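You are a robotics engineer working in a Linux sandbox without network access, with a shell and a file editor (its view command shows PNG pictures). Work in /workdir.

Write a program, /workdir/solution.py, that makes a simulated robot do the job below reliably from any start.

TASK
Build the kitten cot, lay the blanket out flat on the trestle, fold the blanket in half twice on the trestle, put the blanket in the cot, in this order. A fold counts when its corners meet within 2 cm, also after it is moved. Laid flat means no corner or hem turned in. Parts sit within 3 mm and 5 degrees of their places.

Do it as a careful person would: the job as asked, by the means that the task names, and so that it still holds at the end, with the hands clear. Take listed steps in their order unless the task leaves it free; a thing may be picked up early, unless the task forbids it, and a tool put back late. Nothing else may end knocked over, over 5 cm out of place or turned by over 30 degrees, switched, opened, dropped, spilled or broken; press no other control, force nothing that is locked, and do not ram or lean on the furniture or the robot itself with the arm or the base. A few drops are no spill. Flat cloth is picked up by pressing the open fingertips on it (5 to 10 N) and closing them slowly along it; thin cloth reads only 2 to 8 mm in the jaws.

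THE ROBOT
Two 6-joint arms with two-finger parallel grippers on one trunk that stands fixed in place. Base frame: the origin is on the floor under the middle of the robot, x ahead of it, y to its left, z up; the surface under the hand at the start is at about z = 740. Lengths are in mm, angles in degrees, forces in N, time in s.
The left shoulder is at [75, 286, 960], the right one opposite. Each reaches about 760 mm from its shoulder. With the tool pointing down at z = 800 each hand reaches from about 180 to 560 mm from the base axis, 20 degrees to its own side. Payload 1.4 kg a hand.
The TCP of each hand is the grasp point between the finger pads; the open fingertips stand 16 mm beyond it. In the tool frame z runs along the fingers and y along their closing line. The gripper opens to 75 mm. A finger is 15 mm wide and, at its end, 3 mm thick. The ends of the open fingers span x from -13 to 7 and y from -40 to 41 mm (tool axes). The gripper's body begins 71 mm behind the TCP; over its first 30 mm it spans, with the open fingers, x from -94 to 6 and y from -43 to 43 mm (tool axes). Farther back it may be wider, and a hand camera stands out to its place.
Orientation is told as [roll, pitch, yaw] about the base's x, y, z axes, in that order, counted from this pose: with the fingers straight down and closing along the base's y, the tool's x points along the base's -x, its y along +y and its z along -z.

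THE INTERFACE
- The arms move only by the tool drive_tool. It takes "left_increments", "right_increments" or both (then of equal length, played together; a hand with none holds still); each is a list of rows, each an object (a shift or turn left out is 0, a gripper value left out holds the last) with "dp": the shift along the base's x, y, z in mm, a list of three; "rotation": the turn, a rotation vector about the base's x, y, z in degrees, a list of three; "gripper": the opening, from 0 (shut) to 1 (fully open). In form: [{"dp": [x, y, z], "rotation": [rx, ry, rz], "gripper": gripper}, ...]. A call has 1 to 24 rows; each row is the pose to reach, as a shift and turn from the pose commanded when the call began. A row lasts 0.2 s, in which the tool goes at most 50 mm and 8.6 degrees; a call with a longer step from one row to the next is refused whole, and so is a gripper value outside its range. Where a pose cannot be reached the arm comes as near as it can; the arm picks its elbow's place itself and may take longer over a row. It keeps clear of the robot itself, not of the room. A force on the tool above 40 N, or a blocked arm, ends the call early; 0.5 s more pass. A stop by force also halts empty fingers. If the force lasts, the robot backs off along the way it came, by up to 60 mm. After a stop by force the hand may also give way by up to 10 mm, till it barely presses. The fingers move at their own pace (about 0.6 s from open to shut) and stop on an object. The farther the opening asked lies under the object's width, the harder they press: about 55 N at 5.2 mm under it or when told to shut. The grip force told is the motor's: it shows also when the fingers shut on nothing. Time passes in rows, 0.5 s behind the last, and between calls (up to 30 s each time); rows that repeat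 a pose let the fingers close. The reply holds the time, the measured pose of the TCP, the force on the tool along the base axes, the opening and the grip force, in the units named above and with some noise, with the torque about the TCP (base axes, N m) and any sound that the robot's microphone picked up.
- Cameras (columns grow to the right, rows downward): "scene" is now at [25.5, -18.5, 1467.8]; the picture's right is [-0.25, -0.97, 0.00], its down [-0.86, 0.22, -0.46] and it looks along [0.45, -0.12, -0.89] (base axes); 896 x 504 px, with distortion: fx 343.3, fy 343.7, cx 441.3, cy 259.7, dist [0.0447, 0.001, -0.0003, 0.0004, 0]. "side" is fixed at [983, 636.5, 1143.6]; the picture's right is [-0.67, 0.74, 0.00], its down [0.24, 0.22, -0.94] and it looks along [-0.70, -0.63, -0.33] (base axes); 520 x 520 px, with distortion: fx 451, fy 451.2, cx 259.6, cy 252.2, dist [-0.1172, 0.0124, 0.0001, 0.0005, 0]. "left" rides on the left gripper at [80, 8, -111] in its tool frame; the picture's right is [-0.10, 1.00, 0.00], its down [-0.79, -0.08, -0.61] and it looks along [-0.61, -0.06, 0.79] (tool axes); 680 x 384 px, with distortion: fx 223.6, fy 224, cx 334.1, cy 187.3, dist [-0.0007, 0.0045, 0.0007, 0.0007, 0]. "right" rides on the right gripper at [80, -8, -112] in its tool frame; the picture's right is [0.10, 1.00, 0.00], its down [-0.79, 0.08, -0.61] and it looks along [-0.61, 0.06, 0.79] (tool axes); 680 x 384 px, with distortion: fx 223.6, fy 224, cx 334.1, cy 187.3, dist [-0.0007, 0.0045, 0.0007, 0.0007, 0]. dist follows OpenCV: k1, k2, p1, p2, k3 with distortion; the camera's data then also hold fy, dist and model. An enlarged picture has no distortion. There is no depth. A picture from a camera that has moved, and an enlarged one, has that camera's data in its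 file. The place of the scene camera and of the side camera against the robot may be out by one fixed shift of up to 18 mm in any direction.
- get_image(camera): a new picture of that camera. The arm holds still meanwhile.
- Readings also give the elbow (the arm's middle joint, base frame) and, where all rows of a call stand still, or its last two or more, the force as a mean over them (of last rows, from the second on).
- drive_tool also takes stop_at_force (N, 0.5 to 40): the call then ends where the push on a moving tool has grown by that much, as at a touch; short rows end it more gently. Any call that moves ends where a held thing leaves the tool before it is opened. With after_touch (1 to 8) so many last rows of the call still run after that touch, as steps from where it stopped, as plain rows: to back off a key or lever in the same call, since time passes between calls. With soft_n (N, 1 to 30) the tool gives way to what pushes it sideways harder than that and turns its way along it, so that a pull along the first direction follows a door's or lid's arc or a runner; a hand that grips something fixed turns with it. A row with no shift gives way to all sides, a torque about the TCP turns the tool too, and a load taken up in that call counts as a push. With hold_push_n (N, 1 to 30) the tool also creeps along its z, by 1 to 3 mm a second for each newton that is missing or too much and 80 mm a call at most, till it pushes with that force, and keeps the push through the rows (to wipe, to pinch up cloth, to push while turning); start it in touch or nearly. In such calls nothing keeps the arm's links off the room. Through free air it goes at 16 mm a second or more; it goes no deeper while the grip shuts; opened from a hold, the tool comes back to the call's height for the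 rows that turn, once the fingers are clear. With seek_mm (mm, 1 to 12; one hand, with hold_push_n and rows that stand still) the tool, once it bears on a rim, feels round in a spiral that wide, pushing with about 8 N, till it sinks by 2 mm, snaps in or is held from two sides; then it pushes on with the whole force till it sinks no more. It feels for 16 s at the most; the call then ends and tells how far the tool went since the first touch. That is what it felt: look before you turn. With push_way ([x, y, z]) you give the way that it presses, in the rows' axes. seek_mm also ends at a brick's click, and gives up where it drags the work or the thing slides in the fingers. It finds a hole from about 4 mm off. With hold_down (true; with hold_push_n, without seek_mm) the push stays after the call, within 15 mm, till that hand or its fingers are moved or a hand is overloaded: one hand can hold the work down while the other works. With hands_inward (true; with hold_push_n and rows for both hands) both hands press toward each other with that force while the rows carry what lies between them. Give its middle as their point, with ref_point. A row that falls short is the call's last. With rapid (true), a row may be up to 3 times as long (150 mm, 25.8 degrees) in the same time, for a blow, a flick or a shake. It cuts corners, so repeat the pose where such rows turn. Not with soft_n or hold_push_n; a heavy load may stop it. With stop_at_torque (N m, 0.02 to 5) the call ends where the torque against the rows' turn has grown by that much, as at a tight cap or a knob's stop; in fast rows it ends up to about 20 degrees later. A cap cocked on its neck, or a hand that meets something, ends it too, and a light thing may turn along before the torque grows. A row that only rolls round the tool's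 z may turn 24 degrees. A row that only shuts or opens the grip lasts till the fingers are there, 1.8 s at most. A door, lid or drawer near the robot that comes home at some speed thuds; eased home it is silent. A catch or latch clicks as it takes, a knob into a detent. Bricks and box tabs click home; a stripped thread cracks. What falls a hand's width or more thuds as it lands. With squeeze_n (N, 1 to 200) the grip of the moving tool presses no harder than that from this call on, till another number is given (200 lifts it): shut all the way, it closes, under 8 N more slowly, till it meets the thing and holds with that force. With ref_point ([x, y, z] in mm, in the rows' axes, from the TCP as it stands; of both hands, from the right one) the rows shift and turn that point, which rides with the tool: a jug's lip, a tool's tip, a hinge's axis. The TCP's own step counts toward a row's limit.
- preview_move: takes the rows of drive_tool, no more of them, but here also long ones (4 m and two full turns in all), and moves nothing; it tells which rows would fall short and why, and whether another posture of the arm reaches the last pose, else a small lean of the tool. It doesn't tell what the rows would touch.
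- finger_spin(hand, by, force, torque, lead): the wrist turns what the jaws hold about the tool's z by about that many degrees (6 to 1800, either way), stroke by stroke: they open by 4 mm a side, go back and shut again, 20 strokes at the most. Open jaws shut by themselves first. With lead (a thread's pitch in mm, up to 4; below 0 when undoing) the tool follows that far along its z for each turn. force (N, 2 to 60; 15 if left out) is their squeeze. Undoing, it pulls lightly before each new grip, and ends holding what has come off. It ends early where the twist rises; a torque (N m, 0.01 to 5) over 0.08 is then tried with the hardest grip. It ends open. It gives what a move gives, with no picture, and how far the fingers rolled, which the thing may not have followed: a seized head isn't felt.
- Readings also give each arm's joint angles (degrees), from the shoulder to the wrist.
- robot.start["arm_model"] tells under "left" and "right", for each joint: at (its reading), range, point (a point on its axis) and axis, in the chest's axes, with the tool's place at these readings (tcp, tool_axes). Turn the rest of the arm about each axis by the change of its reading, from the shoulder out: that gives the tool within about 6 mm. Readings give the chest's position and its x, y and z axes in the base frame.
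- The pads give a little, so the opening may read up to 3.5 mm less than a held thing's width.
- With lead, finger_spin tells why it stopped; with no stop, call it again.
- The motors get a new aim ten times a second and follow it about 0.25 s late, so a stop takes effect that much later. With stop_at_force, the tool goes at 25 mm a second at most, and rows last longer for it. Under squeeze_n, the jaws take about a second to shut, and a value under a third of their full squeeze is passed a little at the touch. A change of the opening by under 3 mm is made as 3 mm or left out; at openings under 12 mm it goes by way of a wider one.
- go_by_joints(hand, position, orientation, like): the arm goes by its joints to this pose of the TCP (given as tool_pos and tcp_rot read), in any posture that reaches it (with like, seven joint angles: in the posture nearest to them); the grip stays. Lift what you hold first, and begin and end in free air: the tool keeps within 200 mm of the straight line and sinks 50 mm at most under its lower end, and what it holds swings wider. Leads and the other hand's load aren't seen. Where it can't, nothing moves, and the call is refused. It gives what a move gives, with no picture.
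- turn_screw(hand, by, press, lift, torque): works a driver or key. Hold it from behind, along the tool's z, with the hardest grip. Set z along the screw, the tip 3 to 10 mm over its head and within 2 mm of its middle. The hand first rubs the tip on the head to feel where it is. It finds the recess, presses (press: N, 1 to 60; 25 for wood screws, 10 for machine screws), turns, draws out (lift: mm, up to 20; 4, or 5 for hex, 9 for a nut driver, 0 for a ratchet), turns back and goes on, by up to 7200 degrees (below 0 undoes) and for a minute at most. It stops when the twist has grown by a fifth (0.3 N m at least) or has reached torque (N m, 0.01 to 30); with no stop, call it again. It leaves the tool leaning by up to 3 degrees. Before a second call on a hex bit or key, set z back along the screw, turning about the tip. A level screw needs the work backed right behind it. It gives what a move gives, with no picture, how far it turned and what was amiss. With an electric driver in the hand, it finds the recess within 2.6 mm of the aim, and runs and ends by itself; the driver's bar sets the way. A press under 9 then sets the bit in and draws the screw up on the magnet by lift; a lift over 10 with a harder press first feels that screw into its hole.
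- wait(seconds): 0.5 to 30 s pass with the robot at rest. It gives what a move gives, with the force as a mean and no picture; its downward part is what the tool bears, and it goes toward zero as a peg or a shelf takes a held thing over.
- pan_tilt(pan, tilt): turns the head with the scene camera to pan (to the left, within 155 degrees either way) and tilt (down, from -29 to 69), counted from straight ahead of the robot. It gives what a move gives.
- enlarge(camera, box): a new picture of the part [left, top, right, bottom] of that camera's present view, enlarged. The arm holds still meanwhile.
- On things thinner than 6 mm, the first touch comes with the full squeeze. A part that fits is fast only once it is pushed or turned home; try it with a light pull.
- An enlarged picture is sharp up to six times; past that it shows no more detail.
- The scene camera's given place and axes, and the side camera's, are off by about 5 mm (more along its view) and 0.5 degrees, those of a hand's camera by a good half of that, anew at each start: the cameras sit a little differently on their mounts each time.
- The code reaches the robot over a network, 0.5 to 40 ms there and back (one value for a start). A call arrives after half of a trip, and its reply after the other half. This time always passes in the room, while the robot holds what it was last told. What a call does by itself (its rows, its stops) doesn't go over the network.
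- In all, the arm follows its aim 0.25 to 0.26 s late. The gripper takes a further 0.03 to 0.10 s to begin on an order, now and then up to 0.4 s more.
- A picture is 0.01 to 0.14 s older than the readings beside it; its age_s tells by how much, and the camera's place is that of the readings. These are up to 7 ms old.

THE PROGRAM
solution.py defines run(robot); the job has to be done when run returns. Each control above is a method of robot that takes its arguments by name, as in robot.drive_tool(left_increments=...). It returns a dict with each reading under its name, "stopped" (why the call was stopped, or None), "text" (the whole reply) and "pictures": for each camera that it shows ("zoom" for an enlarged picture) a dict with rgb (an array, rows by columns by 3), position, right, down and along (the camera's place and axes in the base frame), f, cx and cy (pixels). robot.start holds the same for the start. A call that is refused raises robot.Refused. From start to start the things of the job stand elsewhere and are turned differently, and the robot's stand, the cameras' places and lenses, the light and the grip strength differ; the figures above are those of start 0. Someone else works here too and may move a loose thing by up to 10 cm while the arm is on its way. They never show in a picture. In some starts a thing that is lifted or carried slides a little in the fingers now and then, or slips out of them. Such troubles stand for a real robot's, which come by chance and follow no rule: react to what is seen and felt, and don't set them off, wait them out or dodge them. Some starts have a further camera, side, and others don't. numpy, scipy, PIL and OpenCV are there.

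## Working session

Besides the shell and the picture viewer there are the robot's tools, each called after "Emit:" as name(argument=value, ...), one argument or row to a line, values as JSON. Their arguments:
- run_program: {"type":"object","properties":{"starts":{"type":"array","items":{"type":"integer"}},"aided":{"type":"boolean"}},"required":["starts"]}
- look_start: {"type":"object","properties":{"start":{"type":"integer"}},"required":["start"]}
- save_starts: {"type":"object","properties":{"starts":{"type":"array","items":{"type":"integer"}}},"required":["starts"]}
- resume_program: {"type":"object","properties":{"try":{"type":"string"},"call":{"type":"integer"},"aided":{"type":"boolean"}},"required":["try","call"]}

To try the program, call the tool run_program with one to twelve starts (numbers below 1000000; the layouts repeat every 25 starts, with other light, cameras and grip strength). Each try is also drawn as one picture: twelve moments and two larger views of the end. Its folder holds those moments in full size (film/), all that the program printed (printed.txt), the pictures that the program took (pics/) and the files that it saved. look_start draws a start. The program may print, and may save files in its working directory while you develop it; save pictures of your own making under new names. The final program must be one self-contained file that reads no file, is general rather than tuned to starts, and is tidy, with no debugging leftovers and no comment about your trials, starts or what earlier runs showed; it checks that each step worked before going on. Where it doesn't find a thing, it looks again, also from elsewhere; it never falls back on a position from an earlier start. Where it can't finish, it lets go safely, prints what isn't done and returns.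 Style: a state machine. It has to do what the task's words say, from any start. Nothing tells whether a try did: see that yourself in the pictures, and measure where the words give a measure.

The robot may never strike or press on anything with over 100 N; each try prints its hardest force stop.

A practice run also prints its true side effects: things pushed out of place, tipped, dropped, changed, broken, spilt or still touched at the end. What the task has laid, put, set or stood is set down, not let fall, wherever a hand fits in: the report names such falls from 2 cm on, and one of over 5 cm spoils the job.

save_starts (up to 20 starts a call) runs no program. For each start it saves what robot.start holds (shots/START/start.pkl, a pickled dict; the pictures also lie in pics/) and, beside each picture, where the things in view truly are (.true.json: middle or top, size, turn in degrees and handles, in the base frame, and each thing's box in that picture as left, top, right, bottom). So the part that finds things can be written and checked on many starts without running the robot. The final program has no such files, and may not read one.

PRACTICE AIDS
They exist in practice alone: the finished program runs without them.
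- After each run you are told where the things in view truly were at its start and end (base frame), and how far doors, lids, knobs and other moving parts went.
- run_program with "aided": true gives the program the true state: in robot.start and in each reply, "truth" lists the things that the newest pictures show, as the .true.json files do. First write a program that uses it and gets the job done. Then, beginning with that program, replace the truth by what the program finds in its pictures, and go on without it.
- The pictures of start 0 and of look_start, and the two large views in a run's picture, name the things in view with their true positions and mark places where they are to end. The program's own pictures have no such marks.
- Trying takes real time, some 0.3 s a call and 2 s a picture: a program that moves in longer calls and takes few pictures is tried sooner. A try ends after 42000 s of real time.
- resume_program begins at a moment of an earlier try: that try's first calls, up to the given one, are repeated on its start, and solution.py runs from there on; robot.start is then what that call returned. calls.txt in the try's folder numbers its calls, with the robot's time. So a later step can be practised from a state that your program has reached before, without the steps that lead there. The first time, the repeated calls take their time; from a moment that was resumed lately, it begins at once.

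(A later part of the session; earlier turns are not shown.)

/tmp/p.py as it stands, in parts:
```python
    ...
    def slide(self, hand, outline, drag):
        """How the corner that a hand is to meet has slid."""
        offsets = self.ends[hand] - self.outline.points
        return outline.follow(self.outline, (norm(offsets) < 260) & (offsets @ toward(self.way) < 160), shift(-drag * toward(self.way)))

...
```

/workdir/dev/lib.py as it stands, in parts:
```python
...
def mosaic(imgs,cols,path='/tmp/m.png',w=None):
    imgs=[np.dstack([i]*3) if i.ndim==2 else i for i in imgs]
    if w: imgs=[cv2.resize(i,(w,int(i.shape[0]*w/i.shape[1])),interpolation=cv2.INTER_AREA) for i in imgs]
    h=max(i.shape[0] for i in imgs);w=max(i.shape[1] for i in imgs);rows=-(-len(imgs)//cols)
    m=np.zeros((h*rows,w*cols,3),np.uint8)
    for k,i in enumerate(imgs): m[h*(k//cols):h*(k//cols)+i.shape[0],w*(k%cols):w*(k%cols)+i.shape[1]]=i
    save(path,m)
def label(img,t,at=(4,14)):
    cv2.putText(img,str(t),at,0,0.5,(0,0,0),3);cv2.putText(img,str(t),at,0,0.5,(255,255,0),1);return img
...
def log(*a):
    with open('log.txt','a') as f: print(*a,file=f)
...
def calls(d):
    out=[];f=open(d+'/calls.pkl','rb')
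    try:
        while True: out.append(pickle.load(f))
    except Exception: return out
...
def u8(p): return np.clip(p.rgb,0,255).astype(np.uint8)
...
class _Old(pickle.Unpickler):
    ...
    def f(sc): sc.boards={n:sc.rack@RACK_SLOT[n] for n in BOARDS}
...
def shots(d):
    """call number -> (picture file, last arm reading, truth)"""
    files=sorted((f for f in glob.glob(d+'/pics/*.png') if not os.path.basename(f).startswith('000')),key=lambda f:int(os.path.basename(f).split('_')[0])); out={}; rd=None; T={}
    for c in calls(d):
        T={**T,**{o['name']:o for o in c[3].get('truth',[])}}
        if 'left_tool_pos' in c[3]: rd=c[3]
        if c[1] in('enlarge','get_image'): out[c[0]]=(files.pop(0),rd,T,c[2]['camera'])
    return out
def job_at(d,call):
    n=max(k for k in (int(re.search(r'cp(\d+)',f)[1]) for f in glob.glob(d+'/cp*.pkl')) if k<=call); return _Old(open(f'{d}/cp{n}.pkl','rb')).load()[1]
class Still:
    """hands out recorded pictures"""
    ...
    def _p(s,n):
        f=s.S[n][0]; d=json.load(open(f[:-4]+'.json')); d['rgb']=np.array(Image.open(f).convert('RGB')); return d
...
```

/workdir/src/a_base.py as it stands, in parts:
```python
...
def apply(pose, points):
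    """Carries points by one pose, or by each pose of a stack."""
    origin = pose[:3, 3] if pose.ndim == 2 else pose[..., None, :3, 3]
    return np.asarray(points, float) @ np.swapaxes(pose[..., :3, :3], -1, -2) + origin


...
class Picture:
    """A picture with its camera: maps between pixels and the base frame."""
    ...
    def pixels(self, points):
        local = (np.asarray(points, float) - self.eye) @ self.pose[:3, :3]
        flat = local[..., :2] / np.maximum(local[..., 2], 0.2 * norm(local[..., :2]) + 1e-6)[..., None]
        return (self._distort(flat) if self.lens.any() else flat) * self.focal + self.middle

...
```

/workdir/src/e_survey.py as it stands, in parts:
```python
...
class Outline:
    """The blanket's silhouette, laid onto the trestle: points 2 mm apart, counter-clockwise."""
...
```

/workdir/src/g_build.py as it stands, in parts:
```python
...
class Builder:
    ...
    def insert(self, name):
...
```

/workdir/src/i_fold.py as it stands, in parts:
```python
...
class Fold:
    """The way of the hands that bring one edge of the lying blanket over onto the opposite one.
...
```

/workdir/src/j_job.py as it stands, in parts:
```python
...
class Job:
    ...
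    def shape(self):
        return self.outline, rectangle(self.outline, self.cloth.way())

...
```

View /tmp/m.png

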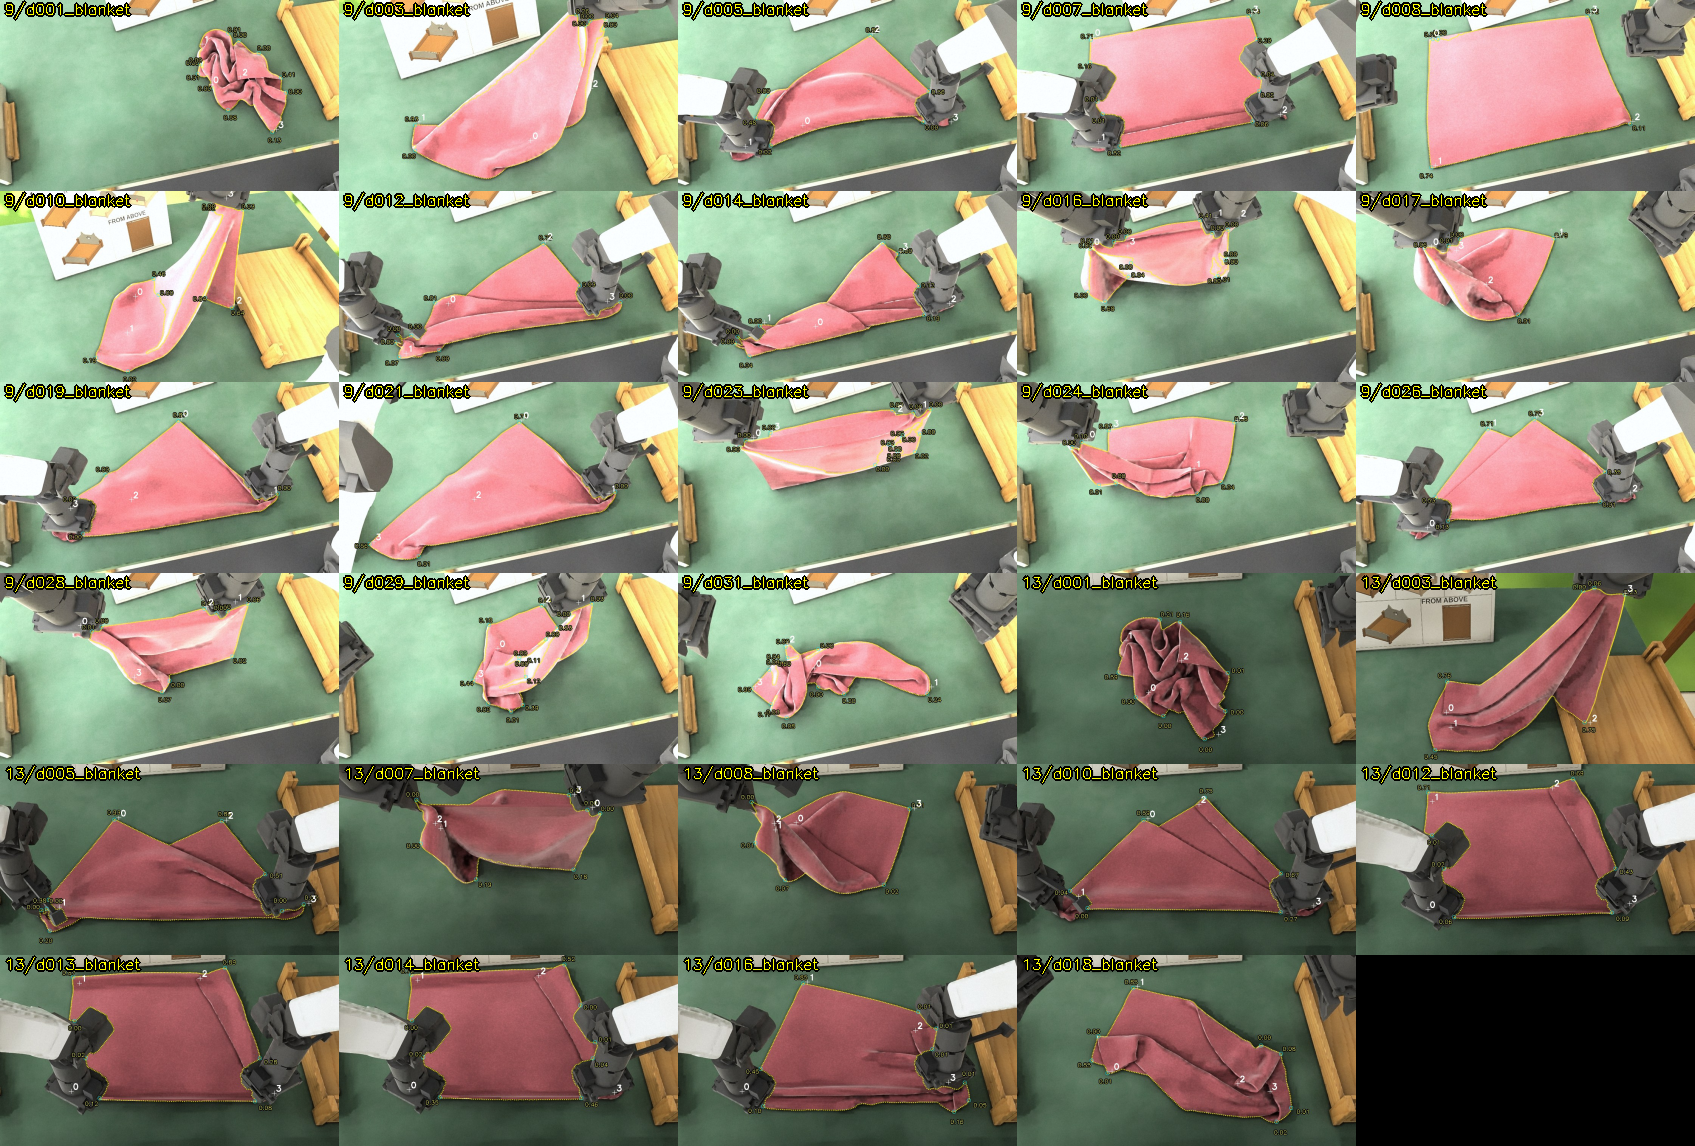

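```bash
cd /workdir && for s in 7 11 14 1 5; do echo == $s; sed '/STATE FOLD_ONCE/,$d' runs/075_start$s/log.txt | grep -E "STATE SP|pinched|taut|slack|trade|TROUBLE|misfit" | sed -E 's/ r=[0-9]+//; s/, array\([^)]*\)//g; s/TRUE.*\]\]//; s/_(blanket|pinched).jpg//; s/^\[[0-9]+ t=([0-9]+)\.[0-9]\]/\1/; s/CORNER //g; s/pinched //' | cut -c1-90 | paste -sd'|' ; done; python3 - <<'E'
import sys; sys.path.insert(0,'/workdir/dev')
from lib import *
F=sorted(glob.glob('runs/075_start10/d0*blanket.jpg'))[2:11]+sorted(glob.glob('runs/075_start7/d0*blanket.jpg'))[1:7]+sorted(glob.glob('runs/075_start11/d0*blanket.jpg'))[1:5]+glob.glob('runs/075_start9/d008*')
mosaic([label(cv2.resize(np.array(Image.open(f)),(340,191),interpolation=cv2.INTER_AREA),f[14:-12]) for f in F],5)
E
```

```text
== 7
20 STATE SPREAD |34 [('r', 7.6)] [[-2, 2, -2]] d002|61 [('l', 8.0)] [[7, 10, -25]] d004|69 taut 623.98 588.28 |80 trade right [ 553.3 -154.6  744. ] 0.92 5.46 |93 [('r', 3.0)] [[-2, 1, 2]] d006|99 taut 528.54 496.25 |112 slack 54.34 15.00 0 |117 taut 529.63 500.53 |130 slack 51.51 15.00 0 |135 taut 535.29 506.04 |148 trade left [464.  263.6 744. ] 0.00 1.44 |162 [('l', 4.2)] [[-1, 0, -4]] d010|170 taut 654.15 629.25 |181 trade right [ 582.8 -118.4  744. ] 0.76 5.27 |193 [('r', 4.2)] [[-3, -5, 0]] d012|199 taut 475.23 446.59 |211 slack -26.97 15.00 2 |216 misfit [394.5 516.5 392.8 515.6] 11.31 [9.9 3.4 2.1 5.8] 
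== 11
19 STATE SPREAD |32 [('r', 8.0)] [[39, -19, 24]] d002|69 [('l', 3.6)] [[5, 1, -2]] d005|75 taut 430.00 405.33 |84 trade right [ 616.8 -229.   744. ] 0.40 4.82 |98 [('r', 3.4)] [[-19, -128, -40]] d008|106 taut 548.48 521.68 |115 trade right [579.9 -86.7 744. ] 0.96 3.48 |128 [('r', 2.4)] [[-3, 4, -2]] d011|135 taut 503.68 473.44 |148 slack -1.24 15.00 1 |153 misfit [392.6 491.3 318.8 489.6] 33.20 [ 6.3  1.9  1.7 18.5] |153 STATE SPREAD |165 [('l', 3.2), ('r', 4.0)] [[4, 5, -1]] [[-10, -3, -1]] d014|170 taut 496.45 464.98 |183 slack -15.91 15.00 1 |188 misfit [393.1 519.6 378.2 513.8] 16.58 [5.7 2.4 2.  6. ] 
== 14
34 STATE SPREAD |43 [('r', 6.4)] [[5, 0, -3]] d002|72 [('l', 7.4)] [[0, -2, 0]] d004|80 taut 615.25 589.46 |91 trade right [ 516.1 -205.7  744. ] 0.97 4.06 |107 [('r', 2.6)] [[-5, -7, 13]] d006|112 taut 498.00 475.28 |124 trade left [439.3 -92.1 744. ] 0.01 2.44 |136 [('l', 4.0)] [[-6, -13, 10]] d008|148 taut 670.00 645.64 |159 trade left [576.   58.4 744. ] 0.82 5.38 |171 [('l', 6.0)] [[-5, 7, -3]] d010|178 taut 538.04 489.39 |189 slack -8.82 15.00 1 |195 misfit [389.8 519.3 398.4 511.9] 17.17 [ 5.4  3.2  3.8 10.4] 
== 1
49 STATE SPREAD |58 [('r', 6.1)] [[20, 31, 2]] d002|87 [('l', 5.8)] [[4, -2, 0]] d004|96 taut 654.84 619.63 |107 trade left [588.8  56.1 744. ] 0.87 5.15 |120 [('l', 4.2)] [[1, 5, 8]] d006|127 taut 508.76 478.16 |139 slack 0.25 15.00 1 |144 misfit [388.7 517.8 389.4 514.4] 14.53 [5.5 2.7 3.3 8.9] 
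== 5
51 STATE SPREAD |60 [('r', 6.6)] [[-4, -24, -4]] d002|87 [('l', 4.0)] [[-5, -1, 0]] d004|96 taut 681.03 645.48 |107 trade right [ 564.1 -133.1  744. ] 0.68 5.39 |119 [('r', 3.0)] [[0, -2, 0]] d006|126 taut 521.63 482.53 |138 slack -21.16 15.00 1 |143 misfit [387.7 518.1 398.4 513.9] 9.60 [5.3 4.1 1.6 7.7] 
```

View /tmp/m.png

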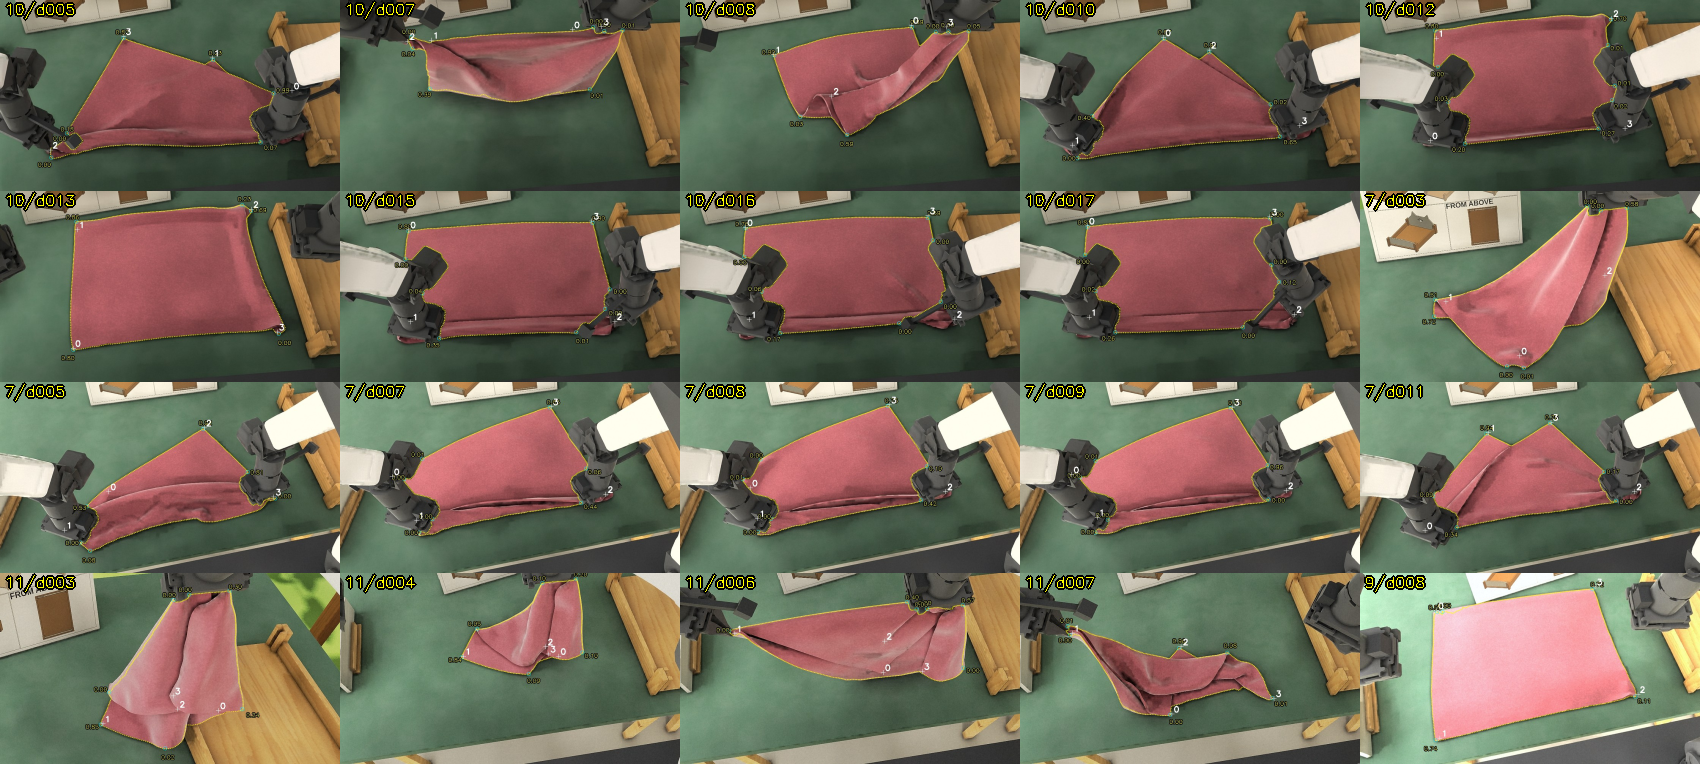

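```bash
cd /workdir && grep -E "stand" runs/075_start5/log.txt | cut -c1-150 | head -12; python3 - <<'E'
import sys; sys.path.insert(0,'/workdir/dev')
from lib import *
for c in calls('runs/075_start5'):
    if 94<=c[0]<=114 and c[1] in('drive_tool','go_by_joints'):
        k,r=c[2],c[3]; print(c[0],c[1],r['t'],*[(h[0],len(k[h+'_increments']),np.round(k[h+'_increments'][-1]['dp']).astype(int).tolist()) for h in HANDS if h+'_increments' in k],'->',np.round(r['left_tool_pos']).astype(int),np.round(r['right_tool_pos']).astype(int),re.findall(r'row.*',r['text'])[:1])
E
```

```text
94 drive_tool 188.9 ('l', 7, [6, -11, 70]) ('r', 7, [22, 29, 92]) -> [483 194 795] [348 186 794] []
97 drive_tool 191.0 ('r', 24, [-5, -460, 679]) -> [483 194 795] [441 172 931] ['row 5 (row 5: the arm would meet the other arm; short by 17.0 mm and 3.0 degrees)']
98 drive_tool 191.7 ('r', 24, [-19, 460, -655]) -> [483 194 795] [441 172 931] ['row 1 (row 1: the arm would meet the other arm; short by 32.0 mm and 7.0 degrees)']
99 drive_tool 192.4 ('r', 6, [1, 18, -43]) -> [483 194 795] [441 172 931] ['row 1 (row 1: the arm would meet the other arm; short by 9.0 mm and 7.0 degrees)']
100 drive_tool 194.8 ('r', 9, [-88, -37, -94]) -> [483 194 795] [355 133 839] []
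101 drive_tool 197.3 ('r', 10, [28, -7, -7]) -> [483 194 795] [380 129 836] []
102 drive_tool 199.0 ('r', 7, [22, 31, 84]) -> [483 194 795] [399 156 901] ['row 6 (row 6: the arm would meet the other arm; short by 4.0 mm and 0.0 degrees)']
104 drive_tool 200.0 ('r', 24, [-35, -773, 263]) -> [483 194 795] [427 140 915] ['row 2 (row 2: the arm would meet the other arm; short by 12.0 mm and 1.0 degrees)']
105 drive_tool 200.7 ('r', 7, [-239, 58, 40]) -> [483 194 795] [416 138 914] ['row 1 (row 1: the arm would meet the other arm; short by 31.0 mm and 5.0 degrees)']
106 drive_tool 201.7 ('l', 24, [-111, -61, 21]) -> [483 188 805] [417 138 915] ['row 2 (row 2: the arm would meet the other arm; short by 10.0 mm and 4.0 degrees)']
107 drive_tool 203.2 ('l', 5, [-1, -8, 82]) -> [483 178 888] [417 138 915] []
108 drive_tool 204.9 ('l', 4, [-1, -1, 1]) -> [482 176 890] [417 138 915] []
109 drive_tool 206.4 ('r', 4, [0, 0, 0]) -> [482 176 889] [417 137 916] []
110 drive_tool 208.3 ('l', 7, [146, 100, 81]) -> [626 273 973] [417 137 916] []
112 drive_tool 212.6 ('l', 24, [-150, -12, -104]) -> [ 535  268 1032] [417 137 916] ['row 16 (row 16: joint 6 at its end (1 is at the shoulder); short by 4.0 mm and 4.0 degrees)']
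113 drive_tool 213.3 ('l', 7, [-24, -2, -95]) -> [ 533  267 1027] [417 137 916] ['row 1 (row 1: joint 6 at its end (1 is at the shoulder); short by 22.0 mm and 7.0 degrees)']
114 drive_tool 215.2 ('l', 7, [1, 5, -15]) -> [ 536  271 1012] [417 137 916] []
```

```bash
cd /workdir && python3 - <<'E'
import sys; sys.path.insert(0,'/workdir/dev')
from lib import *
for d in sorted(glob.glob('runs/0[2-7]*')):
    if not os.path.exists(d+'/calls.pkl') or '075_start5' in d: continue
    n=0
    C=calls(d)
    for i,c in enumerate(C):
        k,r=c[2],c[3]
        if 'out of reach' in r['text'] and c[1]=='drive_tool' and n<1:
            n+=1; print(d[5:],c[0],max(len(k.get(h+'_increments',[])) for h in HANDS),r['stopped'],re.findall(r'can: (.*)',r['text'])[0][:140],[x[1] for x in C[i+1:i+3]])
E
grep -h "stand" runs/07[45]*/log.txt | cut -c1-120 | head
```

```text
020_start13 32 9 None row 7 (row 7: the arm would meet the other arm; short by 6.0 mm and 2.0 degrees) ['drive_tool', 'get_image']
023_start1 2 17 stopped in row 6 (left hand): the arm was blocked (arm near the robot's body); the commanded pose is now the measured one row 6 (row 6: the arm would meet the robot's body; short by 14.0 mm and 1.0 degrees) ['go_by_joints', 'go_by_joints']
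024_start1 31 24 None row 3 (row 3: the arm would meet the other arm; short by 31.0 mm and 3.0 degrees) ['drive_tool', 'drive_tool']
055_start9 477 6 None row 5 (row 5: the arm would meet the other arm; short by 11.0 mm and 2.0 degrees) ['drive_tool', 'drive_tool']
059_start0 71 14 stopped in row 3 (left hand): the arm was blocked (arm near the robot's body); the commanded pose is now the measured one row 3 (row 3: the arm would meet the robot's body; short by 5.0 mm and 0.0 degrees) ['go_by_joints', 'go_by_joints']
059_start4 153 13 None row 13 (row 13: the arm would meet the other arm; short by 7.0 mm and 4.0 degrees) ['go_by_joints', 'drive_tool']
059_start7 204 5 None row 5 (row 5: the arm would meet the robot's body; short by 8.0 mm and 2.0 degrees) ['go_by_joints', 'go_by_joints']
059_start9 62 19 None row 6 (row 6: the arm would meet the robot's body; short by 3.0 mm and 7.0 degrees) ['drive_tool', 'drive_tool']
074_start2 509 7 None row 4 (row 4: the arm would meet the other arm; short by 14.0 mm and 2.0 degrees) ['drive_tool', 'go_by_joints']
[304 t=501.2 r=1492] stand left True (np.float64(0.4123105625617495), np.float64(0.0)) 
[305 t=501.9 r=1497] stand right True (np.float64(1.2369316876852485), np.float64(0.5174679634938546)) 
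[511 t=782.0 r=1847] stand left True (np.float64(1.780449381476469), np.float64(0.35265110998218263)) 
[512 t=783.3 r=1857] stand right True (np.float64(8.40535543567314), np.float64(3.175454187560874)) 
[522 t=802.1 r=1990] stand left True (np.float64(2.273763400180444), np.float64(0.19999999999999465)) 
[523 t=802.8 r=1995] stand right True (np.float64(1.2369316876852898), np.float64(0.22360677504513501)) 
[23 t=44.0 r=57] stand left True (np.float64(0.09999999999999964), np.float64(0.09999999999999983)) 
[24 t=44.8 r=58] stand right True (np.float64(0.489897948556631), np.float64(0.07036832185515758)) 
[97 t=193.1 r=891] stand left True (np.float64(0.45825756949557656), np.float64(0.11169383401979782)) 
[98 t=194.3 r=897] stand right True (np.float64(2.1563858652847667), np.float64(0.2828426406755798)) 
```

```bash
cd /workdir && cat > dev/aim2.py <<'E'
import sys; sys.path.insert(0,'/workdir/dev')
from lib import *
import lib
ims=[]
for s in sys.argv[2:]:
    d=f'runs/{sys.argv[1]}_start{s}'; S=shots(d); L=open(d+'/log.txt').read().split('\n'); st=None
    for l in L:
        m=re.search(r'\[(\d+) .*STATE (\w+)',l)
        if m: st=m[2]; c0=int(m[1]); k=0
        if st=='FOLD_TWICE' and '_blanket.jpg' in l:
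            k+=1
            if k!=2: continue
            n=int(l[1:].split()[0]); j=job_at(d,c0); old,R=j.shape(); c=j.cloth
            new=Outline(Picture(Still(S)._p(n),j.rig.gains,j.rig.correction),j.scene.on_table)
            n0=max(k for k in S if k<=c0); C0,C1=[np.array(S[i][2]['blanket']['own_corners'])[c.ids]-c.off for i in (n0,n)]
            f=Fold(old,np.roll(R,1,0),{'left':1,'right':-1},2,np.clip(-40-R[1,1],30,245)); T=f.slide('left',new,f.drag)
            print(s,'before',(C0[[1,0]]-R[1])[:,:2].round().tolist(),'after',(C1[[1,0]]-apply(T,R[1]))[:,:2].round().tolist(),'A',(C0[[2,3]]-R[2])[:,:2].round().tolist())
            for o,M,C in ((old,np.eye(4),C0),(new,T,C1)):
                p=o.picture; im=u8(p)
                for u in p.pixels(apply(M,old.points[::2])): cv2.circle(im,tuple(u.astype(int)),0,(255,255,0),-1)
                for u in p.pixels(C[:2]): cv2.drawMarker(im,tuple(u.astype(int)),(0,255,255),cv2.MARKER_CROSS,6,1)
                u=p.pixels(apply(M,R[1])).astype(int); cv2.circle(im,tuple(u),2,(0,0,255),-1); ims.append(cv2.resize(im[max(u[1]-40,0):u[1]+210,u[0]-190:u[0]+60],(400,400)))
mosaic(ims,4)
E
python3 dev/aim2.py 075 7 11 14 1
```

```text
follow [  2.  217.8   0. ] -0.79 [ 30.3  63.1 247.7]
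7 before [[-1.0, 15.0], [-6.0, 8.0]] after [[-1.0, 10.0], [-7.0, 4.0]] A [[-9.0, 0.0], [-6.0, -12.0]]
follow [ 24.8 233.3   0. ] 3.07 [ 25.2  62.5 144.7]
11 before [[-7.0, 23.0], [-6.0, 15.0]] after [[-8.0, 18.0], [-7.0, 12.0]] A [[-11.0, 3.0], [-2.0, -13.0]]
follow [  1.3 228.5   0. ] 8.71 [ 19.5  33.5 105.1]
14 before [[-9.0, 21.0], [-25.0, -3.0]] after [[-16.0, 16.0], [-13.0, -3.0]] A [[-25.0, -3.0], [-2.0, -40.0]]
follow [ 22.8 229.9   0. ] 4.61 [ 25.7  37.2 103.2]
1 before [[-9.0, 17.0], [-11.0, -3.0]] after [[-14.0, 15.0], [-8.0, 1.0]] A [[-26.0, 0.0], [-11.0, -27.0]]
```

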